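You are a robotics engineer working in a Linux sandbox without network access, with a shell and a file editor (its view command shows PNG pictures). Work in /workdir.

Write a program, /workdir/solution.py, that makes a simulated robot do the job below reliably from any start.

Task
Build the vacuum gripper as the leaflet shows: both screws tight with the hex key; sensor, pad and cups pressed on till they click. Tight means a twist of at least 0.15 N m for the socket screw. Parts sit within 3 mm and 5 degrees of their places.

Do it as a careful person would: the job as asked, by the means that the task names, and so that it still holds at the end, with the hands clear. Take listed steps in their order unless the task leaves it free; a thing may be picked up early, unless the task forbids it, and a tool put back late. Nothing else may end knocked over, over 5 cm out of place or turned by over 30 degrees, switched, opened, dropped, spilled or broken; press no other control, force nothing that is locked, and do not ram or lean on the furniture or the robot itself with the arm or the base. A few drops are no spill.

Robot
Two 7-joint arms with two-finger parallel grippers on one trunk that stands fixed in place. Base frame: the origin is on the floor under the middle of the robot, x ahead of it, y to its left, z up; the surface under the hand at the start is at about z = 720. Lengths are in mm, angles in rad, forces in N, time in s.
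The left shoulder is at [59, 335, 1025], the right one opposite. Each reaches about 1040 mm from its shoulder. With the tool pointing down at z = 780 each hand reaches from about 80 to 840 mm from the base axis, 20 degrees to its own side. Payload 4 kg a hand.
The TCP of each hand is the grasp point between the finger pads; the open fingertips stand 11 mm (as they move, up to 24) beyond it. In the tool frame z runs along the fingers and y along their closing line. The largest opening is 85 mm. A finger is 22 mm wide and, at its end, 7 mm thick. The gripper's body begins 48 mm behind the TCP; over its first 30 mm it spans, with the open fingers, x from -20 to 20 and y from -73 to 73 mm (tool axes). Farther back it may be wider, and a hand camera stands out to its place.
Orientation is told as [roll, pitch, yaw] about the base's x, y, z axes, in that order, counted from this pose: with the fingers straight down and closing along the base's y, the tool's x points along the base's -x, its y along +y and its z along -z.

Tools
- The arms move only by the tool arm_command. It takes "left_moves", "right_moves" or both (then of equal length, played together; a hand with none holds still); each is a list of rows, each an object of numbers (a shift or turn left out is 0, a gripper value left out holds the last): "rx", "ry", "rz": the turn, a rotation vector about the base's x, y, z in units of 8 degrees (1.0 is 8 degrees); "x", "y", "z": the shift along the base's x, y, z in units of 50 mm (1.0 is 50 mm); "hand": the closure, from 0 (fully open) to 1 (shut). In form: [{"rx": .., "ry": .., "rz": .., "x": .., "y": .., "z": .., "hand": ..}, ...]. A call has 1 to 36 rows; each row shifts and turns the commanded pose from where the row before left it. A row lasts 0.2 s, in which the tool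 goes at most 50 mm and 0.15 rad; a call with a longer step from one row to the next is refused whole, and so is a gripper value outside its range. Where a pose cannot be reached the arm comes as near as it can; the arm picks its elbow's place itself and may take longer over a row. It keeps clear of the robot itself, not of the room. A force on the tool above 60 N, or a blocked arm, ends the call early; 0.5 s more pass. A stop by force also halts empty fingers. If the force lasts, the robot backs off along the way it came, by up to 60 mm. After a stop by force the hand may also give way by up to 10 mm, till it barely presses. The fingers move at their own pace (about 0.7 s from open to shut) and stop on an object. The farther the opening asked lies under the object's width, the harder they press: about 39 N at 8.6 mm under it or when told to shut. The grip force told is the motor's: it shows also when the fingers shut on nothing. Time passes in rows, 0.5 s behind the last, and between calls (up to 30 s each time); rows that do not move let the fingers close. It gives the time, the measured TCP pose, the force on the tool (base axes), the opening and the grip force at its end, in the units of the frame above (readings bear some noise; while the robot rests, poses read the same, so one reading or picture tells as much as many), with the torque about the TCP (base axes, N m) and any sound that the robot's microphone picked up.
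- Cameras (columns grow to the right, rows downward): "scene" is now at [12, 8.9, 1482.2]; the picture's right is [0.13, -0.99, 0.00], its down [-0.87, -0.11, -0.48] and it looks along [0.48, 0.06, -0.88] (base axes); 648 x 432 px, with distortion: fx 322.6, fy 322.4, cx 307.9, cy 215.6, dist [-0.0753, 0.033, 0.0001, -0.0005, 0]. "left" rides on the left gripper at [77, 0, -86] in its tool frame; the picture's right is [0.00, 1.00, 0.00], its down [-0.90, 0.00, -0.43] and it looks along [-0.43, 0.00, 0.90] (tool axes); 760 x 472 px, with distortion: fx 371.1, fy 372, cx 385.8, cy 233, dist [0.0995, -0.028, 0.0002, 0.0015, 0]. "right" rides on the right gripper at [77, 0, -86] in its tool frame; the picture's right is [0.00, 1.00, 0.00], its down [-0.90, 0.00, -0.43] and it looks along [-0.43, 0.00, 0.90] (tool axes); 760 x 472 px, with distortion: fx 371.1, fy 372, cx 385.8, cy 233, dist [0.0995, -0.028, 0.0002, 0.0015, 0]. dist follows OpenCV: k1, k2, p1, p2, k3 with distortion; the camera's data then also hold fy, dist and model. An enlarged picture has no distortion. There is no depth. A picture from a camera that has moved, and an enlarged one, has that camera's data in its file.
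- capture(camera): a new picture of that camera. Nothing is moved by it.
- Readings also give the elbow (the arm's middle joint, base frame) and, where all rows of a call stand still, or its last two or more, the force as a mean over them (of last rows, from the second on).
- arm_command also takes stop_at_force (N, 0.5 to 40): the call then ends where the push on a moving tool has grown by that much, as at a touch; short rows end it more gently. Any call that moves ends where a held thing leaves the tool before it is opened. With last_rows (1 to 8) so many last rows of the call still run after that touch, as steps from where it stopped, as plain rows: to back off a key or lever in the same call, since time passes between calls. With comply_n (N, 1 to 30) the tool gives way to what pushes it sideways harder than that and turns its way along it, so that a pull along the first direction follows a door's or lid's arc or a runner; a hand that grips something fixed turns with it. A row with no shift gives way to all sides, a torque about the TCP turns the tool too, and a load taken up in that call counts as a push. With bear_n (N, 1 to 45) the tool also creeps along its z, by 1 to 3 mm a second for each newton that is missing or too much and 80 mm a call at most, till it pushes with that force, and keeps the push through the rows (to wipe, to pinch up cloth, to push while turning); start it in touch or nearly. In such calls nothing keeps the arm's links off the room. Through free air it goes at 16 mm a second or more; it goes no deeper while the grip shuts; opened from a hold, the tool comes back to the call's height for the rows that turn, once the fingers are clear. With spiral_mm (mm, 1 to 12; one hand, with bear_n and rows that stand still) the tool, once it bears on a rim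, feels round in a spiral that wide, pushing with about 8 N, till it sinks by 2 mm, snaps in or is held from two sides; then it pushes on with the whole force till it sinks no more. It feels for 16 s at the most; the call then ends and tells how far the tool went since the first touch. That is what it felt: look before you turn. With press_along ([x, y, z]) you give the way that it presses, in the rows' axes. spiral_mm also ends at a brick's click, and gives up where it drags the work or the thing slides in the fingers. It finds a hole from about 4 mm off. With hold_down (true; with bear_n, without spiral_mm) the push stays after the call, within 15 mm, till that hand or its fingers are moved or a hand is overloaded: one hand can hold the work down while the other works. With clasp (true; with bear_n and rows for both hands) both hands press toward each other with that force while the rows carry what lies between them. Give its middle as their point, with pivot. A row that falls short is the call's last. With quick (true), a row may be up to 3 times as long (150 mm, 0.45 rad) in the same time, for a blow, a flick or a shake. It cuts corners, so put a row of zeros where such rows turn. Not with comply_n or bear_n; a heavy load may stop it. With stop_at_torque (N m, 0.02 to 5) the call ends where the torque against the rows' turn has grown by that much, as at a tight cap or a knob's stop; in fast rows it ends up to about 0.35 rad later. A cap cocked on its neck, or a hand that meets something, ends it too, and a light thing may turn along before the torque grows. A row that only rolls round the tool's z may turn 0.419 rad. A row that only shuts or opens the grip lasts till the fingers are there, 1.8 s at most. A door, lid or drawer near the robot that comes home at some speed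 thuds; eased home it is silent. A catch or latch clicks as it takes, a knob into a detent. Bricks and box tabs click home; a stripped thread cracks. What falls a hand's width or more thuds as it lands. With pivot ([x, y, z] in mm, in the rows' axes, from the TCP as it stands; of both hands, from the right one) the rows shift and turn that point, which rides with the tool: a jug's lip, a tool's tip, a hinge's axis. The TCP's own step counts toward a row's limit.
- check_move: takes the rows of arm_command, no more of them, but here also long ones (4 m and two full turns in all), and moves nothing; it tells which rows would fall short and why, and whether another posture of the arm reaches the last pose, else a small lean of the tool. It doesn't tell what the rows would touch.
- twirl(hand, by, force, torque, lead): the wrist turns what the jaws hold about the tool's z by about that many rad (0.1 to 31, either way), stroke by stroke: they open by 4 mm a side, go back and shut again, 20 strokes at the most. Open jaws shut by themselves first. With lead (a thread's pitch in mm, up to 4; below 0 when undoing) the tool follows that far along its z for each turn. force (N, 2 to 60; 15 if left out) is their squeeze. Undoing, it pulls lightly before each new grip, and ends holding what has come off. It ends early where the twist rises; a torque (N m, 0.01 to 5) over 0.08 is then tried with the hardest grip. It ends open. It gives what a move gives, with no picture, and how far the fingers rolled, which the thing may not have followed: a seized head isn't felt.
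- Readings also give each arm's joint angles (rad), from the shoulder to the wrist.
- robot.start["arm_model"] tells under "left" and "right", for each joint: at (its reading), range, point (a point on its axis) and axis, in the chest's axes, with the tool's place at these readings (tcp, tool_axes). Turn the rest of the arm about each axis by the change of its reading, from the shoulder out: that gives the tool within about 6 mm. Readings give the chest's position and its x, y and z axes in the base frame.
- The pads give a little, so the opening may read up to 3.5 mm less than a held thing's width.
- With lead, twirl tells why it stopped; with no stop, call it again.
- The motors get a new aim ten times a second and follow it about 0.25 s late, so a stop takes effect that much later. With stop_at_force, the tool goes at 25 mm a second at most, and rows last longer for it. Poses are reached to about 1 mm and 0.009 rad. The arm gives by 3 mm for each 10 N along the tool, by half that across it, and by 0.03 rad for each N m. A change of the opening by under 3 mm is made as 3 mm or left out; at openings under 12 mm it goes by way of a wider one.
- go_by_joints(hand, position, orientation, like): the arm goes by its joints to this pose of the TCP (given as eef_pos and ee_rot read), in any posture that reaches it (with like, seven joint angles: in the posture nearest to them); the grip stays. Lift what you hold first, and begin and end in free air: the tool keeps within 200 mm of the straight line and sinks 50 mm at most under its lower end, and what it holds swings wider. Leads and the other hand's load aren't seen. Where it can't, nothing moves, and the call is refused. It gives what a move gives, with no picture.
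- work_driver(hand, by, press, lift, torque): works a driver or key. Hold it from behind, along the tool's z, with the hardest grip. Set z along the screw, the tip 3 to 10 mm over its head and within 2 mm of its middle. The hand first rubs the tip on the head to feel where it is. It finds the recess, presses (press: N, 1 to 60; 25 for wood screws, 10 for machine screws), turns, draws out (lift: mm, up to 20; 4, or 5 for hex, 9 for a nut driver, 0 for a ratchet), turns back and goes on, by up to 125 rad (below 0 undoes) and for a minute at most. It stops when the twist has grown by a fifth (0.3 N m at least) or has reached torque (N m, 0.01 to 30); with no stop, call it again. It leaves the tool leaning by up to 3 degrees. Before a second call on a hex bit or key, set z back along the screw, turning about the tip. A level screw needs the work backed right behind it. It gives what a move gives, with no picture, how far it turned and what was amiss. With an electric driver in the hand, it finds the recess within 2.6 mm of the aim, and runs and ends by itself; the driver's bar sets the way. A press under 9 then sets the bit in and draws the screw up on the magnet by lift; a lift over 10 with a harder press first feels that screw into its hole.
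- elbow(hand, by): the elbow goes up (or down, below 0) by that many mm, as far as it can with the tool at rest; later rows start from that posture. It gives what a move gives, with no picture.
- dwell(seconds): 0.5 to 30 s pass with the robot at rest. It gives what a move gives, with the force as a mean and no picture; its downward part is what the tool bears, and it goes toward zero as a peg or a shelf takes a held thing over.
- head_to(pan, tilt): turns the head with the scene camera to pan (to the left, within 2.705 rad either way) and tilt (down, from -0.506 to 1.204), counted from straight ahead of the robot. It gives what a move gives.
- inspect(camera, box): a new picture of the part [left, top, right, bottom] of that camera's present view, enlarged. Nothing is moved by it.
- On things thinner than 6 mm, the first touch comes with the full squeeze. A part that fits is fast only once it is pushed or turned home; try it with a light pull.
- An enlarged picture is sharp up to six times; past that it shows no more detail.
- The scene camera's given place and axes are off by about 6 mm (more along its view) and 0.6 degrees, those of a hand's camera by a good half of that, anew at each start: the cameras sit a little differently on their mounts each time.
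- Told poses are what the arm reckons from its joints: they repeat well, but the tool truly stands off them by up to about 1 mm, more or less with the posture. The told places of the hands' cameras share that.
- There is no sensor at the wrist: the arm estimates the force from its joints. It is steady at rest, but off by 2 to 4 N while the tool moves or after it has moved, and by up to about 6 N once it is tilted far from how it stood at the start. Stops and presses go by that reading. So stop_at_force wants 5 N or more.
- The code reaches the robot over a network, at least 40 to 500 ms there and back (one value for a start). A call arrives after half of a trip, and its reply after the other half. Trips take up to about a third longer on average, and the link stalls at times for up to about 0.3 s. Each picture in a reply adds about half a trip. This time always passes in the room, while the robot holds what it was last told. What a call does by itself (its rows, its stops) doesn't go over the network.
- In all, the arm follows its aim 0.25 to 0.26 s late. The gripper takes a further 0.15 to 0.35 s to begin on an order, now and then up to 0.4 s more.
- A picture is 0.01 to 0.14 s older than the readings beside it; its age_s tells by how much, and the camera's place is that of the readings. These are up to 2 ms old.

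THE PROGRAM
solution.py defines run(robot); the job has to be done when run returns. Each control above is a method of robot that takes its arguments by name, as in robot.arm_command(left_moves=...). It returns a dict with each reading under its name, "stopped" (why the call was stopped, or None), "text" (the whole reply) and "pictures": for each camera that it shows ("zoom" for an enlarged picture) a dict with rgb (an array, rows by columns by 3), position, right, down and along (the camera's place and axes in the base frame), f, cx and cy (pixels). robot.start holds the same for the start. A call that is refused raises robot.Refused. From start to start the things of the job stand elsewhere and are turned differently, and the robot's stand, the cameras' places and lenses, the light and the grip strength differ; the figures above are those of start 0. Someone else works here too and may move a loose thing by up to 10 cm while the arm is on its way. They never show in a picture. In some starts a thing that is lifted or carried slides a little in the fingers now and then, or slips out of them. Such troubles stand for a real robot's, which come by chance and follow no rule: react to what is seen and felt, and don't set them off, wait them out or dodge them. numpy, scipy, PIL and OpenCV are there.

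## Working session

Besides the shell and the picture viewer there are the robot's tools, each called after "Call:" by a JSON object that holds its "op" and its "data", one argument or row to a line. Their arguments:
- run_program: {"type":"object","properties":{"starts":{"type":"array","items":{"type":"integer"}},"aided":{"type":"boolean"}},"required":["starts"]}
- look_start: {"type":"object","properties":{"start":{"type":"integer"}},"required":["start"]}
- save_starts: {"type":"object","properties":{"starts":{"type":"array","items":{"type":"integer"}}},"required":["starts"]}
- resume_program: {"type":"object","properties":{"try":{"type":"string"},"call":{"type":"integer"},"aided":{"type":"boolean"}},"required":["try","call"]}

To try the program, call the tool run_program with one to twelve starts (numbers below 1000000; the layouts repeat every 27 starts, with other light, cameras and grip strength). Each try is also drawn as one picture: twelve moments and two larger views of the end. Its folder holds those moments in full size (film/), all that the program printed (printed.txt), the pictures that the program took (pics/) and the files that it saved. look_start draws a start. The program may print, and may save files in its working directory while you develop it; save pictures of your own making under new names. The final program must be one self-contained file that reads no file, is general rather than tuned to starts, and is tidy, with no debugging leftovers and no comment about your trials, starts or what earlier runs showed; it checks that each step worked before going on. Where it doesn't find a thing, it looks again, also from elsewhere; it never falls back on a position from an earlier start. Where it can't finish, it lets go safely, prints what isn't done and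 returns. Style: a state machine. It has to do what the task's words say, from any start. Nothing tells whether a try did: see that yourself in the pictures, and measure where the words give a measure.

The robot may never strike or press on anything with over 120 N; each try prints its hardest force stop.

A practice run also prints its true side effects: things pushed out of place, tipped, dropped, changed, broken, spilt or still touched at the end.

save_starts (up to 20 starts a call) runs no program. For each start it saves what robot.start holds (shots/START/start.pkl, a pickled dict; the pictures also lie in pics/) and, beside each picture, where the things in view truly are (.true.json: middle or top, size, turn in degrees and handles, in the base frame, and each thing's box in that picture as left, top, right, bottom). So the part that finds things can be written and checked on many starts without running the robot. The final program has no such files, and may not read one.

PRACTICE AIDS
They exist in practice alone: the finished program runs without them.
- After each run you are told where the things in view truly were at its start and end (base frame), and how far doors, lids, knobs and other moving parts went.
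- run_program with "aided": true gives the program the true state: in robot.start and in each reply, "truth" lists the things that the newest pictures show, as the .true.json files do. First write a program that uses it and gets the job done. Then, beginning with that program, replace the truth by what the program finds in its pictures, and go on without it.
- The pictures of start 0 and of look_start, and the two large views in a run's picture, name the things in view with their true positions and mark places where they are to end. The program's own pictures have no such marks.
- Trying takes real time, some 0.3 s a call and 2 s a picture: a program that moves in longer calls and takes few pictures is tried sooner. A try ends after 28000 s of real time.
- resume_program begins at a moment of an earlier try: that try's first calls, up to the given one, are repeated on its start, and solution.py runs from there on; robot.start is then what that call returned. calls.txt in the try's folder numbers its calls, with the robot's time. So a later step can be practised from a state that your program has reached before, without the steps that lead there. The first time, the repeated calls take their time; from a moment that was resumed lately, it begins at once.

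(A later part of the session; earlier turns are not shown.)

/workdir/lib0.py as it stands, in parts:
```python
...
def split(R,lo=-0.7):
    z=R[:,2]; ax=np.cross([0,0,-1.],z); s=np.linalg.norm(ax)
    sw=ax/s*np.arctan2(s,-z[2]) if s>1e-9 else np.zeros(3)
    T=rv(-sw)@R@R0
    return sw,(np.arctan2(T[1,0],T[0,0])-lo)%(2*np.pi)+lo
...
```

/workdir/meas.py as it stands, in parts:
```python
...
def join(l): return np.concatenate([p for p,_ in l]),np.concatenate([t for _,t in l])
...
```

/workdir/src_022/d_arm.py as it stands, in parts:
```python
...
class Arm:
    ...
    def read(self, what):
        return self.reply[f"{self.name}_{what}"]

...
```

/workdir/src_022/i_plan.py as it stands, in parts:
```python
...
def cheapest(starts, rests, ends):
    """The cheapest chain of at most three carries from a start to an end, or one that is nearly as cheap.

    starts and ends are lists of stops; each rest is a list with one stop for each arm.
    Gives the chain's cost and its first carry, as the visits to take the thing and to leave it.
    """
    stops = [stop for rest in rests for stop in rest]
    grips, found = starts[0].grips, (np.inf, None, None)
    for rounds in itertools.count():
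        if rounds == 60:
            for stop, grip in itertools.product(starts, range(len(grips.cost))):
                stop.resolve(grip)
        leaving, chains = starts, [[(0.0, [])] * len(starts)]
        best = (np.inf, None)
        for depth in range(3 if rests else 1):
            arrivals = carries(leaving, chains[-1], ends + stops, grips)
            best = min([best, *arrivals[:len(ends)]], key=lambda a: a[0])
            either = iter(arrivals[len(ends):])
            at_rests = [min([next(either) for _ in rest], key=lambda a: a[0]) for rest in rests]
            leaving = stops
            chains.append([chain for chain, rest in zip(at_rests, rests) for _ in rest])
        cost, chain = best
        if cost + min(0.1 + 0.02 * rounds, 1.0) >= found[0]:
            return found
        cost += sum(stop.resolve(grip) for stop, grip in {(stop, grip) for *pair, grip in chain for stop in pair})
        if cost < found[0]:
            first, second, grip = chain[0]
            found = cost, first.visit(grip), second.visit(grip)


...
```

```bash
cd /workdir && cat src/k_hand.py
```

```text
# ---------------------------------------------------------------------------------------------
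# A hand's skills
# ---------------------------------------------------------------------------------------------

CLUTTER = box(0, 0, 0, 28, 900, 900)
CALIBRATION_VIEWS = ((0, 0.45, 230, 0.4), (1.6, 0.35, 200, 0), (2.4, 0.3, 260, 0),
                     (0, 0.3, 230, -0.4), (-1.6, 0.35, 200, 0), (-2.4, 0.3, 260, 0))
GLARE = 0.75
SEATED = 0.55
PRESS_LIMIT = 52.0
TIGHT_TORQUE = 0.4
HEIGHTS = [[(0, 0, height)] * 2 for height in (90, 120, 160, 200, 250)]
DETOURS = np.random.default_rng(0).uniform((-120, -150, 70), (40, 150, 250), (40, 2, 3))
PROBES = sorted(((1.6 * i + 0.8 * (j % 2), 1.4 * j) for i in range(-5, 6) for j in range(-2, 3)), key=lambda p: np.hypot(p[0], 1.5 * p[1]))


class Hand:
    """An arm with its camera.

    held is the thing in the fingers, grip its pose in the tool frame, visit the last one made with it.
    stand and plate are the poses of the stand and the mounted plate as this hand measures them.
    """

    def __init__(self, robot, name):
        self.arm = Arm(robot, name)
        self.camera = Camera(self.arm)
        self.bench = self.other = self.stand = self.plate = None
        self.held = self.grip = self.visit = None
        self.parked = False

    @property
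    def hold(self):
        return self.visit.hold

    # Moving about

    def park(self):
        if not self.parked:
            self.move(self.arm.parking, STROKE)
            self.parked = True

    def travel(self, goal, width=None):
        """Goes to the goal round all that is known to be in the way, once the other hand is parked."""
        self.other.park()
        self.parked = False
        self.move(goal, width)

    def move(self, goal, width):
        arm, route = self.arm, [goal]
        if self.bench:
            obstacles, least = self.surroundings(), np.inf
            ends = [(pose.p, self.gap(obstacles, pose, width or arm.opening)) for pose in (arm.pose, goal)]
            for candidate in self.routes(goal):
                risk = self.risk(candidate, obstacles, ends, width or arm.opening, least)
                least, route = min((least, route), (risk, candidate), key=lambda r: r[0])
                if least <= 0:
                    break
            if least > 18:
                raise Trouble("there is no free way")
        arm.go([(pose, 35 if self.held else 45) for pose in route], width)
        arm.raise_elbow()

    def routes(self, goal):
        """Routes to the goal: the straight one, then ever higher ones, then detours."""
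        arm = self.arm
        yield [goal]
        for shifts in [*HEIGHTS, *DETOURS]:
            corners = [arm.within_reach(end + (x, y, max(TABLE + height - end.p[2], 0)))
                       for end, (x, y, height) in zip((arm.pose, goal), shifts)]
            if not shifts[0][0] or all(np.isfinite(arm.strain(pose.p, pose.R)) for pose in corners):
                yield [*corners, goal]

    def surroundings(self):
        bench = self.bench
        return Obstacles(bench.hurdles(self.held) + bench.fixed([CLUTTER]) + [self.arm.parked_other()])

    def gap(self, obstacles, tool, width, most=25.0):
        gap = clearance(obstacles, tool, width, most)
        return min(gap, obstacles.gap((tool @ self.grip)(self.held.kind.shape.skin), most)) if self.held else gap

    def risk(self, route, obstacles, ends, width, enough):
        """How much nearer than wanted the route comes to an obstacle; near its ends it may come as near as they are."""
        risk = -1.0
        for a, b in zip([self.arm.pose] + route, route):
            for pose in self.arm.between(a, b, 20):
                wanted = min(24, *(gap - 2 + 0.2 * np.linalg.norm(pose.p - end) for end, gap in ends))
                risk = max(risk, wanted - self.gap(obstacles, pose, width))
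                if risk >= enough:
                    return risk
        return risk

    def back_off(self, distance=STANDOFF):
        pose = self.arm.pose
        self.arm.go([(pose + -distance * pose.axis, 15)])

    # Looking

    def calibrate(self, stand):
        """Finds the camera's error, the table's colour and the stand's pose; tells how well they fit."""
        arm, camera, aim = self.arm, self.camera, stand(UP * 40)
        views = []
        for twist, lean, distance, aside in CALIBRATION_VIEWS:
            R = arm.leaning(aim, lean, twist)
            pose = arm.within_reach(Pose(aim - R @ camera.mount(distance * unit([aside, -0.12, 1])), R), 725)
            self.travel(pose + UP * max(0, TABLE + 140 - pose.p[2]), STROKE)
            views.append(camera.shoot(aim, 150))
        camera.table = table_colour(views)
        self.stand, camera.error, share = calibrate(views, stand)
        self.plate = self.stand + UP * PLATE_LEVEL
        return share

    def observe(self, point, field, slant=0.5, distance=230, earlier=(), but=(), shrink=1):
        """Takes a picture of the point, from another side than the earlier views; None if there is no place for that."""
        sights = [s for s in sight_lines(slant) if all(angle(s, point - v.pose.p) > 1.2 * slant for v in earlier)]
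        screens, obstacles = Obstacles(self.bench.screens(*but)), self.surroundings()
        options = [(cost + 8 * screens.hide(point + 8 * RING[::6], point - farther * distance * sight).mean() + 3.5 * farther, pose)
                   for farther in (1, 1.2, 1.45)
                   for sight, (cost, pose) in zip(sights, self.camera.vantages(point, sights, farther * distance))]
        free = (pose for cost, pose in sorted(options, key=lambda option: option[0])
                if cost < 50 and self.gap(obstacles, pose, STROKE) > 24)
        for pose in itertools.islice(free, 3):
            with contextlib.suppress(Trouble):
                self.travel(pose)
                return self.camera.shoot(point, field, shrink)
        return None

    def locate(self, kind, place, *but):
        """The pose of a thing of this kind near the place, from two or three sides; None if there is none."""
        views, pose, value = [], None, 0.0
        for look in range(3):
            view = self.observe(place, kind.field, earlier=views, but=but, shrink=kind.shrink)
            views += [view] if view else []
            if look and views:
                pose, value = recognise(kind, views, place, self.bench, *but)
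                if not view or abs(value - kind.proof) > 0.15:
                    break
        return pose if value > kind.proof else None

    def refit(self, thing, pose, slack, frame=np.eye(3), views=None):
        """The thing's pose near the given one, from where the camera is or from these views, and its merit."""
        kind, place = thing.kind, pose(thing.kind.shape.middle)
        views = views or [self.camera.shoot(place, kind.field - 15, kind.shrink)]
        shots = kind.shots(views, place, self.bench.screens(thing))
        pose = fit(kind.shape, pose, shots, [3.0] + SPANS, slack, frame)[0]
        return pose, merit(kind, pose, shots, GLARE if kind.colour in (black, white) else 0.0)

    def measure_grip(self):
        """Looks how the held thing lies in the fingers; tells how far it has slid. A cup is pressed oval there."""
        arm, thing, kind, shape = self.arm, self.held, self.held.kind, self.held.kind.shape
        self.check_hold()
        tool = arm.pose
        closing = tool.R[:, 1]
        squashed = np.eye(3) - np.outer(closing, closing) * max(1 - arm.opening / 21.7, 0) * (shape is CUP)
        thing.pose = tool @ self.grip
        middle = thing.middle
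        before = Pose(middle - squashed @ thing.pose.R @ shape.middle, squashed @ thing.pose.R)
        view = self.camera.shoot(middle, kind.field - 15, kind.shrink)
        sight = unit(middle - view.pose.p)
        frame = np.array([np.cross(closing, sight), closing, sight]).T
        spin = 0.03 if shape is PLATE else 0.005
        pose, value = self.refit(thing, before, [1.5, 0.3, 0.2, 0.01, 0.03, spin], frame, [view])
        if value < kind.proof + 0.1 or np.linalg.norm(pose(shape.middle) - middle) > 1.5:
            lies = [turn(a * closing) @ before.R for a in np.arange(-0.8, 0.81, 0.1)]
            found = guesses(shape, kind.shots([view], middle, []), middle, lies, 8, 8)[:4]
            for guess in [pose] + [onto_fingers(guess, before, tool, view, shape) for _, guess in found]:
                other, better = self.refit(thing, guess, [1.5, 0.3, 1.5, 0.01, 0.06, spin], frame, [view])
                pose, value = max((pose, value), (other, better - 0.06), key=lambda f: f[1])
        if value < kind.proof - 0.15:
            return 0.0
        thing.pose = Pose(pose.p, Rotation.from_matrix(np.linalg.solve(squashed, pose.R)).as_matrix())
        self.grip = tool.inverse() @ thing.pose
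        return np.linalg.norm(pose(shape.skin) - before(shape.skin), axis=1).max()

    def measure_key(self):
        """Finds the tip of the key that is held from behind: by a touch on the bare table, and by a look at it there."""
        arm = self.arm
        spot = np.array([*self.bench.bare_spot(self.held, arm.side, 30)[:2], TABLE])
        R = arm.leaning(spot)
        tool = Pose(spot - R @ self.grip.p, R)
        self.travel(tool + 40 * UP)
        self.check_hold()
        short = arm.feel(tool + -8 * UP, step=4)
        if short > 14:
            short = arm.feel(tool + -8 * UP, step=4)
        arm.rest()
        key = arm.pose @ self.grip
        if short > 2:
            self.grip = arm.pose.inverse() @ (key + UP * (TABLE - key.p[2]))
        arm.go([(arm.pose + 45 * UP, 15)])
        self.check_hold()
        key = arm.pose @ self.grip
        shot = Shot(self.camera.shoot(key.p, 50, 2), key.p, KEY_TIP.radius, screens=[HANDLE.moved(key)])
        guess = guesses(KEY_TIP, [shot], key(KEY_TIP.middle), [key.R], 10, 0)[0][1]
        tip, share, _ = fit(KEY_TIP, guess, [shot], SPANS, [3, 3, 0, 0, 0, 0])
        if share > 0.65 and abs(arm.pose.local(tip.p)[1]) < 2.5:
            self.grip = arm.pose.inverse() @ tip

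    def measure_work(self):
        """Measures the mounted plate, or the stand while there is none, from where the camera is."""
        plate = next((thing for thing in self.bench.of_kind(KINDS["plate"]) if thing.seat), None)
        view = self.camera.shoot(self.plate(UP * 15), 170)
        self.held.pose = self.arm.pose @ self.grip
        if plate:
            # One picture tells little about the distance, so that is left as the stand has it.
            sight = turn(swing(UP, view.pose.p - self.plate.p))
            pose, _ = self.refit(plate, self.stand + UP * PLATE_LEVEL, [1.5, 1.5, 0.3, 0, 0, 0], sight, [view])
            pose, value = self.refit(plate, pose, [0.3, 0.3, 0.1, 0.003, 0.003, 0.02], views=[view])
            if value > 0.25:
                self.plate = plate.pose = pose
        else:
            screens = [s for thing in self.bench.things for s in thing.solids]
            shot = Shot(view, self.stand.p, STAND.radius, screens=screens)
            pose, share, count = fit(STAND, self.stand, [shot], SPANS[1:], [0.7, 0.7, 0.5, 0, 0, 0.005])
            self.plate = (pose if share * count > 25 else self.stand) + UP * PLATE_LEVEL

    def measure_screw(self, screw):
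        """Looks at a screw in its hole and at the held key's tip over it, in one picture; gives the screw's top."""
        key = self.held.pose = self.arm.pose @ self.grip
        seated = screw.seat.pose(self.stand + UP * PLATE_LEVEL) + -min(screw.sunk, SCREW_TRAVEL) * UP
        view = self.camera.shoot((seated(UP * SCREW.height) + key.p) / 2, 75, 2)
        shot = Shot(view, key.p, KEY_TIP.radius, screens=[HANDLE.moved(key)])
        tip, share, _ = fit(KEY_TIP, key, [shot], SPANS, [2, 2, 0, 0, 0, 0])
        if share > 0.8:
            self.grip = self.arm.pose.inverse() @ tip
        pose, value = self.refit(screw, seated, [2, 2, 0, 0, 0, 0], views=[view])
        return (pose if value > SEATED else seated)(UP * SCREW.height)

    # Taking up and putting down

    def still_holds(self):
        """Whether the held thing keeps the fingers from closing as far as they are told."""
        self.arm.rest()
        return self.arm.opening > self.hold.width - self.hold.squeeze + 1.5

    def check_hold(self):
        if not self.still_holds():
            raise Slipped(f"the {self.held.kind.name} is no longer in the fingers")

    def pick(self, thing, visit):
        """Grips the thing as planned, after a last look at it, and lifts it clear."""
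        arm, hold = self.arm, visit.hold
        arm.tried.append(visit.tool)
        thing.misses += 1
        self.travel(visit.tool + -STANDOFF * visit.tool.axis, min(visit.opening, STROKE))
        tilts = 0.02 * (min(thing.pose.tilt, np.pi - thing.pose.tilt) > 0.01)
        pose, value = self.refit(thing, visit.pose, [2, 2, 0.5, tilts, tilts, 0.06])
        thing.sure = False
        if value < thing.kind.proof - 0.1 or np.linalg.norm(pose.p - visit.pose.p) > 4:
            screens, eye = Obstacles(self.bench.screens(thing)), arm.pose(self.camera.mount.p)
            if screens.hide(visit.pose(thing.kind.shape.core), eye).mean() < 0.4:
                raise Trouble(f"the {thing.kind.name} is not seen where it was")
            pose = visit.pose
        tool = pose @ visit.pose.inverse() @ visit.tool
        if not arm.approach(tool):
            self.back_off()
            raise Trouble(f"something is in the way of the fingers at the {thing.kind.name}")
        arm.settle(tool, 0.7)
        missed = tool.local(arm.pose.p) * [1, 0, 1]
        arm.set_width(hold.width - hold.squeeze)
        arm.rest()
        if not -hold.give < arm.opening - hold.width < 3 or arm.read("grip_force") < 2:
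            arm.set_width(visit.opening)
            self.back_off()
            raise Trouble(f"the fingers did not get the {thing.kind.name}")
        self.held, self.grip, self.visit = thing, tool.inverse() @ pose + -missed, visit
        thing.seat, thing.misses = None, 0
        arm.go([(tool + shift, 12) for shift in visit.way])

    def push(self, thing, tool, shift):
        """Pushes the thing along with the shut fingertips, from this tool pose on."""
        arm, clear = self.arm, tool + -STANDOFF * tool.axis
        arm.tried.append(tool)
        self.travel(clear, 0.0)
        thing.sure, thing.misses = False, 0
        if arm.approach(tool):
            arm.approach(tool + shift)
            thing.pose += arm.pose.p - tool.p
            arm.feel(tool)
        arm.go([(clear, 15)])

    def hover(self, goals, height):
        """Brings the held thing over the best of the goals, as it really lies in the fingers; gives the visit."""
        for _ in range(3):
            grips = [(self.grip.inverse(), 0.0, self.hold)]
            visits = (best_visit(self.bench, self.arm, self.held, grips, goals, daring) for daring in DARINGS)
            visit = next((visit for visit in visits if visit), None)
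            if not visit:
                break
            self.visit = visit
            self.arm.tried.append(visit.tool)
            self.travel(visit.tool + UP * height)
            if self.held.kind.shape is KEY or self.measure_grip() < 3:
                return visit
        raise Trouble(f"the {self.held.kind.name} cannot be put there as it lies in the fingers")

    def let_go(self):
        thing, arm = self.held, self.arm
        thing.pose, thing.sure = arm.pose @ self.grip, False
        arm.set_width(self.visit.opening)
        self.held = None
        self.back_off()

    def lay_down(self, poses):
        """Lays the held thing on the table, in the best of these poses."""
        visit = self.hover([(pose, 0.0) for pose in poses], 35)
        tool = visit.pose @ self.grip.inverse() + 0.8 * UP
        if self.arm.feel(tool) > 8:
            self.arm.feel(tool)
        self.let_go()

    def put_aside(self):
        """Lays the held thing on a free spot or, failing that, lowers it where it is till it touches something."""
        for _ in range(3):
            try:
                return self.lay_down(resting_poses(self.bench, self.held))
            except Trouble:
                if not self.held or not self.still_holds():
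                    raise
        self.arm.approach(self.arm.pose + UP * (TABLE - self.arm.pose.p[2]))
        return self.let_go()

    def insert(self, seat):
        """Puts the held thing on its pins or in its hole, and lets go. Where it meets a rim, it is tried a little aside."""
        arm, middle, on_work = self.arm, seat.kind.shape.middle, seat is not KEY_SEAT
        frame = self.plate if on_work else self.stand + UP * PLATE_LEVEL
        visit = self.hover(seat.goals(frame), seat.entry - seat.drops[0] + 22)
        depth = seat.entry - (visit.pose(middle) - seat.pose(frame)(middle))[2]
        closing, goal = unit(visit.tool.R[:, 1] * [1, 1, 0]), visit.pose
        for attempt, (across, along) in enumerate(PROBES[:7 if on_work else 29]):
            if on_work:
                if attempt and self.measure_grip() > 3:
                    raise Slipped(f"the {seat.kind.name} has slid in the fingers")
                self.measure_work()
                goal = self.plate @ frame.inverse() @ visit.pose
            if self.lower(goal @ self.grip.inverse() + (across * np.cross(closing, UP) + along * closing), depth):
                self.let_go()
                return
            arm.go([(arm.pose + UP * (24 if on_work else 9), 10)])
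        raise Trouble(f"the {seat.kind.name} does not go into its place")

    def lower(self, tool, depth):
        """Lowers the held thing straight to this tool pose, over the last depth mm of which it is guided; tells if it went in."""
        arm, above = self.arm, tool + UP * (depth + 4)
        if not arm.approach(above):
            return False
        arm.settle(above, 0.35)
        return arm.feel(tool, step=3 if depth < 15 else 5) < depth - min(0.35 * depth, 10)

    # Pressing and screwing

    def pressing_pose(self, thing, seat):
        """The cost and the tool pose for laying the shut fingertips on top of the thing."""
        top = seat.pose(self.plate)(UP * (thing.kind.shape.height + 1))
        tips = np.array([(11 * a, 7 * b, fingertip(0)) for a, b in CORNERS])
        hurdles, options = Obstacles(self.bench.hurdles(thing)), [(np.inf, None)]
        for lean, twist in itertools.product(np.arange(0, 0.45, 0.05), np.arange(-4, 5) * np.pi / 8):
            R = self.arm.leaning(top, lean, twist)
            lowest = np.average(tips, 0, np.exp(-(tips @ R[2]) / 0.4))
            pose = Pose(top - R @ lowest, R)
            if clearance(hurdles, pose, 0, 4) > 3:
                options.append((self.arm.strain(pose.p + 15 * UP, R) + (lean / 0.12) ** 2, pose))
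        return min(options, key=lambda option: option[0])

    def press(self, tool):
        """Presses down with the shut fingertips, in small steps, till there is a click; tells if there was one."""
        arm = self.arm
        self.travel(tool + UP * 25, 0.0)
        arm.rest()
        if arm.approach(tool + UP * 5):
            arm.settle(tool + UP * 5)
        arm.rest()
        idle, pushed = arm.force, np.zeros(3)
        if arm.feel(tool + -7 * UP, step=2.5) > 0.8:
            for _ in range(12):
                arm.rest()
                load = arm.force - idle
                if "snap" in arm.sounds or load[2] > PRESS_LIMIT - 4:
                    break
                # Under load the arm gives way sideways too, which would jam the part: the steps make up for it.
                step = np.array([*(0.22 * load[:2]), -min(2.2, 0.3 * (PRESS_LIMIT - load[2]))])
                pushed += step
                if arm.play([dict(zip("xyz", map(float, step / 50)))]):
                    pushed[:] = 0
                    break
        arm.play([dict(zip("xyz", map(float, shift / 50))) for shift in (-pushed, 12 * UP, 25 * UP)])
        return "snap" in arm.sounds

    def over_screw(self, tip, twist=0.0):
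        """The most upright tool pose within reach that has the held key's tip at this point."""
        arm = self.arm
        for lean in np.arange(0, 0.2, 0.004):
            R = arm.leaning(tip, lean, twist)
            tool = Pose(tip - R @ self.grip.p, R)
            if np.linalg.norm(tool.p - WRIST_TO_TCP * tool.axis - arm.shoulder) < 730:
                break
        return tool

    def drive(self, screw):
        """Turns the screw in with the held key, and keeps track of how far it has sunk; tells if it got tight.

        From the third try on, the key is set on a little aside.
        """
        arm = self.arm
        self.travel(arm.within_reach(self.over_screw(screw.pose(UP * SCREW.height) + 40 * UP), 729))
        self.check_hold()
        loose = self.measure_screw(screw) + UP * min(screw.sunk, SCREW_TRAVEL)
        aside = 0.55 * np.array(PROBES[max(screw.drives - 1, 0) % 7])
        tip = loose + (*aside, 6 - min(screw.sunk, SCREW_TRAVEL - 2))
        screw.drives += 1
        if not arm.approach(self.over_screw(tip)):
            self.back_off()
            raise Trouble("the key met something over the screw")
        for _ in range(8):
            twist = wrap(lean_and_yaw(arm.pose.R)[1] - arm.azimuth(loose) - np.pi)
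            arm.settle(self.over_screw(tip, twist))
            stopped = arm.call("work_driver", hand=arm.name, by=90, press=10, lift=5, torque=TIGHT_TORQUE)
            screw.sunk += arm.reply["turned"] * SCREW_PITCH / (2 * np.pi)
            if stopped:
                break
            tip = arm.pose(self.grip.p) + 4.5 * UP
        down = screw.sunk > SCREW_TRAVEL - 1 or arm.pose(self.grip.p)[2] < loose[2] - SCREW_TRAVEL - 2
        self.back_off(35)
        return "twist has" in (stopped or "") and down


def onto_fingers(guess, before, tool, view, shape):
    """A guess at a held thing's pose, slid along the line of sight to where it is nearest to its last pose."""
    middle = guess(shape.middle)
    ray = unit(middle - view.pose.p)
    shift = (before(shape.middle) - middle) @ ray * ray
    shift -= (middle + shift - before(shape.middle)) @ tool.R[:, 1] * tool.R[:, 1]
    return guess + shift
```

```bash
cd /workdir && cat src/l_job.py
```

```text
# ---------------------------------------------------------------------------------------------
# The job
# ---------------------------------------------------------------------------------------------

TROUBLES_PER_STEP = 15
ROUNDS_PER_STEP = 70
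KEY_REACH = KEY.height - 36 + fingertip(16)
KEY_GRIPS = [(Pose(KEY_REACH * UP, R), 0.0, KEY_FROM_BEHIND) for R in KEY_FROM_BEHIND.tools]


class Job:
    """The state machine. Each state is a method that gives the next state, or None at the end."""

    def __init__(self, robot):
        self.robot = robot
        self.left, self.right = self.hands = Hand(robot, "left"), Hand(robot, "right")
        self.left.other, self.right.other = self.right, self.left
        self.bench = None
        self.done, self.tight = {}, set()
        self.seat = self.thing = self.hand = self.take = self.leave = None
        self.headway = self.troubles = self.rounds = self.searches = self.presses = 0
        self.slipped = False

    def run(self):
        state = self.find_bench
        while state:
            try:
                state = state()
            except (Trouble, self.robot.Refused) as trouble:
                print(f"{state.__name__}: {trouble}")
                self.troubles += 1
                self.slipped = isinstance(trouble, Slipped)
                if self.troubles > TROUBLES_PER_STEP + 3:
                    state = self.report
                elif self.troubles > TROUBLES_PER_STEP:
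                    state = self.finish
                else:
                    state = self.recover

    # What the states share

    @property
    def arms(self):
        return [hand.arm for hand in self.hands]

    def hand_of(self, arm):
        return self.left if arm is self.left.arm else self.right

    def hand_for(self, place):
        """The hand that is at work if the place is not far over on the other side, else the one on that side."""
        return max(self.hands, key=lambda hand: hand.arm.side * place[1] + (0 if hand.parked else 140))

    def missing(self, kind):
        return sum(seat.kind is kind for seat in SEATS + [KEY_SEAT]) - len(self.bench.of_kind(kind))

    def scan(self, points, slant):
        """Yields pictures till all these points of the table have been seen."""
        screens = Obstacles(self.bench.screens())
        while len(points):
            hands = [self.hand_for(point) for point in points]
            hand = min(hands, key=lambda hand: hand.parked)
            own = points[[other is hand for other in hands]]
            first = own[(own[:, 1] * hand.arm.side - 0.1 * abs(own[:, 0] - hand.arm.pose.p[0])).argmax()]
            near = own[np.linalg.norm(own - first, axis=1) < 135]
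            aim = near[(np.linalg.norm(near[:, None] - points, axis=2) < 135).sum(1).argmax()]
            view = hand.observe(aim, 230, slant, 300)
            points = points[np.linalg.norm(points - aim, axis=1) > 70]
            if view:
                hidden = Obstacles(view.hand).hide(points, view.pose.p) | screens.hide(points, view.pose.p)
                points = points[hidden | ~view.inside(view.project(points), 25)]
                yield view

    def search(self, kinds, around, radius, thorough=False):
        """Looks over the table round a place, and adds the missing things of these kinds that it finds."""
        bench, kinds = self.bench, [kind for kind in kinds if self.missing(kind)]
        if not kinds:
            return
        points = bench.stand([(x, y, 15) for x in range(-375, 286, 30) for y in range(-585, 586, 30)])
        points = points[np.linalg.norm((points - around)[:, :2], axis=1) < radius]
        points = points[~Obstacles(bench.sheet(10)).hide(points, bench.stand((-400, 0, 2000)))]
        for kind, seen in sightings(kinds, self.scan(points, 0.55 if thorough else 0.25), bench, thorough).items():
            places = [place for value, place in seen[:self.missing(kind) + 3] if value > kind.proof - (0.3 if thorough else 0.15)]
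            while places and self.missing(kind):
                likely = places[:self.missing(kind)]
                place = places.pop(int(np.argmin([self.hand_for(place).parked for place in likely])))
                pose = self.hand_for(place).locate(kind, place)
                if pose and all(np.linalg.norm(pose(kind.shape.middle) - thing.middle) > 8 for thing in bench.of_kind(kind)):
                    bench.things.append(Thing(kind, pose))

    def make_sure(self, thing):
        """Finds a thing again that may have moved, or forgets it if it is not near where it was."""
        pose = self.hand_for(thing.middle).locate(thing.kind, thing.middle, thing)
        if pose:
            thing.pose, thing.sure = pose, True
        else:
            self.bench.things.remove(thing)
            for thorough in (False, True):
                self.search([thing.kind], thing.middle, 150, thorough)

    def errand(self, things, goals):
        """Plans the next carry of one of the things, or of a thing that is in their way."""
        bench, best = self.bench, (np.inf,)
        for thing in things:
            best = min(best, (*plan(bench, self.arms, thing, goals), thing), key=lambda b: b[0])
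            if best[0] < CARRY_COST + 2.5:
                break
        if np.isinf(best[0]):
            best = self.unblock(things[0], goals)
        _, self.take, self.leave, self.thing = best
        return self.pick if self.take and self.thing.misses % 5 < 4 else self.push

    def unblock(self, thing, goals):
        """A carry that frees the thing of a neighbour, else one that passes closer to what is in the way."""
        bench = self.bench
        near = sorted((other for other in bench.things if other is not thing and not other.seat
                       and np.linalg.norm(other.middle - thing.middle) < 70 + other.kind.shape.radius + thing.kind.shape.radius),
                      key=lambda other: np.linalg.norm(other.middle - thing.middle))
        for count in range(1, len(near) + 1):
            if np.isfinite(plan(bench, self.arms, thing, goals, near[:count])[0]):
                aside = plan(bench, self.arms, near[count - 1], [])
                if np.isfinite(aside[0]):
                    return *aside, near[count - 1]
        for daring in DARINGS[1:]:
            best = plan(bench, self.arms, thing, goals, daring=daring)
            if np.isfinite(best[0]):
                break
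        return *best, thing

    def will_be_shut_in(self, thing):
        """Whether the thing will be much harder to take up once the steps before its own are done."""
        if np.linalg.norm(thing.middle - self.bench.stand.p) > 150 or thing.kind is KEY_SEAT.kind:
            return False
        earlier = list(itertools.takewhile(lambda seat: seat.kind is not thing.kind, SEATS))
        later = Bench(self.bench.stand, self.bench.leaflet)
        later.things = [other for other in self.bench.things if all(other.kind is not seat.kind for seat in earlier)]
        now = plan(later, self.arms, thing, [])[0]
        later.things += [Thing(seat.kind, seat.pose(self.right.plate)) for seat in earlier]
        return plan(later, self.arms, thing, [])[0] > now + 2.5

    def start_afresh(self):
        """Forgets the tries at a step once the job has got further than ever before."""
        if len(self.done) + len(self.tight) > self.headway:
            self.headway = len(self.done) + len(self.tight)
            self.troubles = self.rounds = self.searches = self.presses = 0
            for arm in self.arms:
                arm.sounds, arm.tried = "", []

    # The states

    def find_bench(self):
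        for hand in self.hands:
            hand.park()
        self.left.arm.rest()
        view = View(self.robot.inspect(camera="scene", box=[0, 0, *self.robot.start["pictures"]["scene"]["rgb"].shape[1::-1]])["pictures"]["zoom"])
        stand = find_stand(view)
        leaflet, share = find_leaflet(view, stand)
        if share < 0.5:
            raise Trouble("the bench is not recognised")
        self.bench = self.left.bench = self.right.bench = Bench(stand, leaflet)
        self.bench.things.append(Thing(KEY_SEAT.kind, stand @ KEY_HOME, sure=False))
        return self.calibrate

    def calibrate(self):
        for hand in (self.right, self.left):
            if hand.calibrate(self.bench.stand) < 0.55:
                raise Trouble(f"the stand is not recognised by the {hand.arm.name} camera")
            self.bench.stand = hand.stand
        return self.survey

    def survey(self):
        """Finds the things: the big ones first, since parts of them look like small ones."""
        for big, thorough in itertools.product((True, False), (False, True, True)):
            self.search([kind for kind in KINDS.values() if kind.big == big], self.bench.stand.p, 480, thorough)
        return self.choose

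    def choose(self):
        """Decides what is to be done next."""
        bench = self.bench
        self.rounds += 1
        if self.rounds > ROUNDS_PER_STEP:
            return self.finish
        unsure = [thing for thing in bench.things if not thing.sure]
        if unsure:
            self.make_sure(unsure[0])
            return self.choose
        key_is_home = any(bench.in_rack(key.pose) for key in bench.of_kind(KEY_SEAT.kind))
        self.seat = next((seat for seat in SEATS if seat not in self.done), None) if key_is_home else KEY_SEAT
        if self.seat not in (KEY_SEAT, GASKET_SEAT, PLATE_SEAT, *SCREW_SEATS) and len(self.tight) < len(SCREW_SEATS):
            return self.fetch_key
        if not self.seat:
            return self.finish
        if self.seat is PLATE_SEAT:
            for thing in bench.things:
                if not thing.seat and thing.kind is not PLATE_SEAT.kind and self.will_be_shut_in(thing):
                    return self.errand([thing], [])
        things = [thing for thing in bench.of_kind(self.seat.kind) if not thing.seat]
        if not things:
            return self.look_again
        place = self.seat.pose(self.right.plate).p
        things.sort(key=lambda thing: np.linalg.norm(thing.middle - place))
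        if self.seat is not KEY_SEAT and self.seat.has(things[0].pose, self.right.plate) and self.presses < 3:
            self.thing, self.hand = things[0], self.hand_for(place)
            return self.check
        if np.linalg.norm(things[0].middle - place) < 30:
            things = things[:1]
        return self.errand(things, self.seat.goals(self.right.plate))

    def look_again(self):
        """Looks at the seat, then searches round the stand and over the whole table, from ever other sides."""
        self.searches += 1
        if self.searches > 5:
            print(f"no {self.seat.kind.name} is found")
            return self.finish
        if self.searches == 1:
            self.bench.things.append(Thing(self.seat.kind, self.seat.pose(self.right.plate), sure=False))
        else:
            self.search([self.seat.kind], self.bench.stand.p, np.inf, thorough=self.searches > 2)
        return self.choose

    def pick(self):
        self.hand = self.hand_of(self.take.arm)
        self.hand.pick(self.thing, self.take)
        return self.carry

    def push(self):
        """Pushes a thing that the fingers cannot get into the open."""
        self.thing.sure = False
        self.thing.misses += 1
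        found = plan_push(self.bench, self.arms, self.thing)
        if not found:
            raise Trouble(f"the {self.thing.kind.name} cannot be got at")
        arm, tool, shift = found
        self.hand_of(arm).push(self.thing, tool, shift)
        return self.choose

    def carry(self):
        at_seat = np.linalg.norm((self.leave.pose.p - self.seat.pose(self.right.plate).p)[:2]) < 20
        if not at_seat or self.thing.kind is not self.seat.kind:
            return self.lay_down
        return self.return_key if self.seat is KEY_SEAT else self.insert

    def lay_down(self):
        self.hand.lay_down([self.leave.pose])
        return self.choose

    def insert(self):
        self.presses = 0
        for arm in self.arms:
            arm.sounds = ""
        self.hand.insert(self.seat)
        self.thing.pose = self.seat.pose(self.hand.plate)
        return self.check

    def check(self):
        """Looks whether the thing has come to its seat."""
        hand, thing, seat = self.hand, self.thing, self.seat
        thing.sure, views = False, []
        for look in range(3):
            if look:
                view = hand.observe(thing.middle, thing.kind.field, earlier=views, but=[thing], shrink=thing.kind.shrink)
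                views = [view] if view else []
            pose, value = hand.refit(thing, thing.pose, [0.8, 0.8, 2, 0.02, 0.02, 0.02], views=views)
            if value > SEATED and seat.has(pose, hand.plate):
                return self.fasten
        thing.misses += 1
        if thing.misses > 2:
            self.bench.things.remove(thing)
        raise Trouble(f"the {seat.name} does not sit right")

    def fasten(self):
        """Presses the seated thing home if it has to click and has not yet."""
        if self.seat.click and not any("snap" in arm.sounds for arm in self.arms):
            self.presses += 1
            self.thing.sure = False
            poses = [(*hand.pressing_pose(self.thing, self.seat), hand) for hand in self.hands]
            _, tool, hand = min(poses, key=lambda p: p[0] + 1.5 * p[2].parked)
            if not tool or not hand.press(tool):
                raise Trouble(f"the {self.seat.name} did not click")
        self.thing.sure, self.thing.seat, self.done[self.seat] = True, self.seat, self.thing
        self.thing.pose = self.seat.pose(self.hand.plate)
        self.start_afresh()
        return self.choose

    def fetch_key(self):
        self.hand, self.thing = self.right, self.bench.of_kind(KEY_SEAT.kind)[0]
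        self.take = best_visit(self.bench, self.hand.arm, self.thing, KEY_GRIPS, [(self.thing.pose, 0.0)])
        if not self.take:
            self.thing.sure = False
            raise Trouble("the key cannot be reached")
        self.hand.pick(self.thing, self.take)
        return self.tighten

    def tighten(self):
        """Tightens the next screw. One that does not turn at all is looked at again."""
        hand, seat = self.hand, next(seat for seat in SCREW_SEATS if seat not in self.tight)
        screw = self.done[seat]
        for _ in range(3):
            hand.measure_key()
            if np.linalg.norm((hand.grip.p - KEY_REACH * UP) * [1, 1, 0.3]) > 3:
                raise Trouble("the key has slid in the fingers")
            if hand.drive(screw):
                self.tight.add(seat)
                screw.pose += -SCREW_TRAVEL * UP
                self.start_afresh()
                return self.tighten if len(self.tight) < len(SCREW_SEATS) else self.return_key
        if screw.sunk < 0.5:
            del self.done[seat]
            screw.sure, screw.seat = False, None
        raise Trouble(f"the {seat.name} does not get tight")

    def return_key(self):
        if self.hand.hold is KEY_FROM_BEHIND:
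            self.hand.measure_key()
        self.hand.insert(KEY_SEAT)
        return self.choose

    def recover(self):
        """Frees the hands after a trouble."""
        if not self.bench:
            return self.find_bench
        if not (self.left.stand and self.right.stand):
            return self.calibrate
        hand = self.hand
        if not hand or not hand.held:
            return self.choose
        thing = hand.held
        if not hand.still_holds():
            hand.let_go()
            seat = next(seat for seat in (self.seat, KEY_SEAT, *SEATS) if seat.kind is thing.kind).pose(hand.plate)
            at_seat = np.linalg.norm((thing.pose.p - seat.p)[:2]) < 20
            thing.pose = seat if at_seat else thing.pose + UP * (TABLE + 12 - thing.middle[2])
        elif hand.hold is KEY_FROM_BEHIND:
            return self.return_key
        elif self.troubles % 4 and self.slipped:
            return self.carry
        else:
            hand.put_aside()
        return self.choose

    def finish(self):
        for hand in self.hands:
            if hand.held:
                hand.put_aside()
        for hand in self.hands:
            hand.park()
        return self.report

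    def report(self):
        open_ = [seat.name for seat in SEATS if seat not in self.done]
        open_ += [f"tightening the {seat.name}" for seat in SCREW_SEATS if seat not in self.tight]
        print("Not done: " + ", ".join(open_) if open_ else "The gripper is built.")


def run(robot):
    Job(robot).run()
```

```bash
cd /workdir && cat src/*.py > solution.py && python3 - <<'E'
import ast,re,collections
s=open('solution.py').read()
t=ast.parse(s)
defs=collections.Counter(); 
names=collections.Counter(re.findall(r'[A-Za-z_][A-Za-z_0-9]*', '\n'.join(ast.unparse(t).split('\n'))))
out=[]
for n in ast.walk(t):
    if isinstance(n,(ast.FunctionDef,ast.ClassDef)):
        if names[n.name]<2: out.append(('def',n.name))
    if isinstance(n,ast.Name) and isinstance(n.ctx,ast.Store):
        if names[n.id]<2: out.append(('name',n.id,n.lineno))
    if isinstance(n,ast.Attribute) and isinstance(n.ctx,ast.Store):
        loads=sum(1 for m in ast.walk(t) if isinstance(m,ast.Attribute) and m.attr==n.attr and isinstance(m.ctx,ast.Load))
        if loads==0: out.append(('attr',n.attr,n.lineno))
    if isinstance(n,ast.alias):
        if names[n.asname or n.name.split('.')[0]]<2: out.append(('imp',n.name))
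# unused locals / args
for f in ast.walk(t):
    if isinstance(f,ast.FunctionDef):
        loads={m.id for m in ast.walk(f) if isinstance(m,ast.Name) and isinstance(m.ctx,ast.Load)}
        for m in ast.walk(f):
            if isinstance(m,ast.Name) and isinstance(m.ctx,ast.Store) and m.id not in loads and m.id!='_': out.append(('local',f.name,m.id))
        for a in f.args.args+f.args.kwonlyargs:
            if a.arg not in loads and a.arg!='self': out.append(('arg',f.name,a.arg))
for o in out: print(o)
print(max(len(l) for l in s.split('\n')), sum(len(l)>120 for l in s.split('\n')), sum(len(l)>130 for l in s.split('\n')))
print(re.findall(r'(?i).*(?:trial|start \d|run \d|debug|todo|open\(|pickle).*', s))
E
time python3 -c "import solution"; cat wrapper.py
```

```text
('def', '__call__')
('def', '__matmul__')
('def', '__add__')
('arg', 'orange', 'scale')
('arg', 'yellow', 'scale')
('arg', 'brass', 'scale')
('arg', 'blue', 'scale')
('arg', 'green', 'scale')
('arg', 'black', 'scale')
('local', 'cheapest', 'depth')
148 41 9
[]
import sys
sys.path.insert(0,'/workdir')
import dev
def run(robot): dev.run(robot)
real	0m2.170s
user	0m1.110s
sys	0m0.141s
```

```bash
cd /workdir && sed -i 's/for depth in range(3 if rests else 1):/for _ in range(3 if rests else 1):/' src/i_plan.py && cat src/*.py > solution.py && python3 -c "import solution" && cp -r src src_023
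```

```text
(no output)
```

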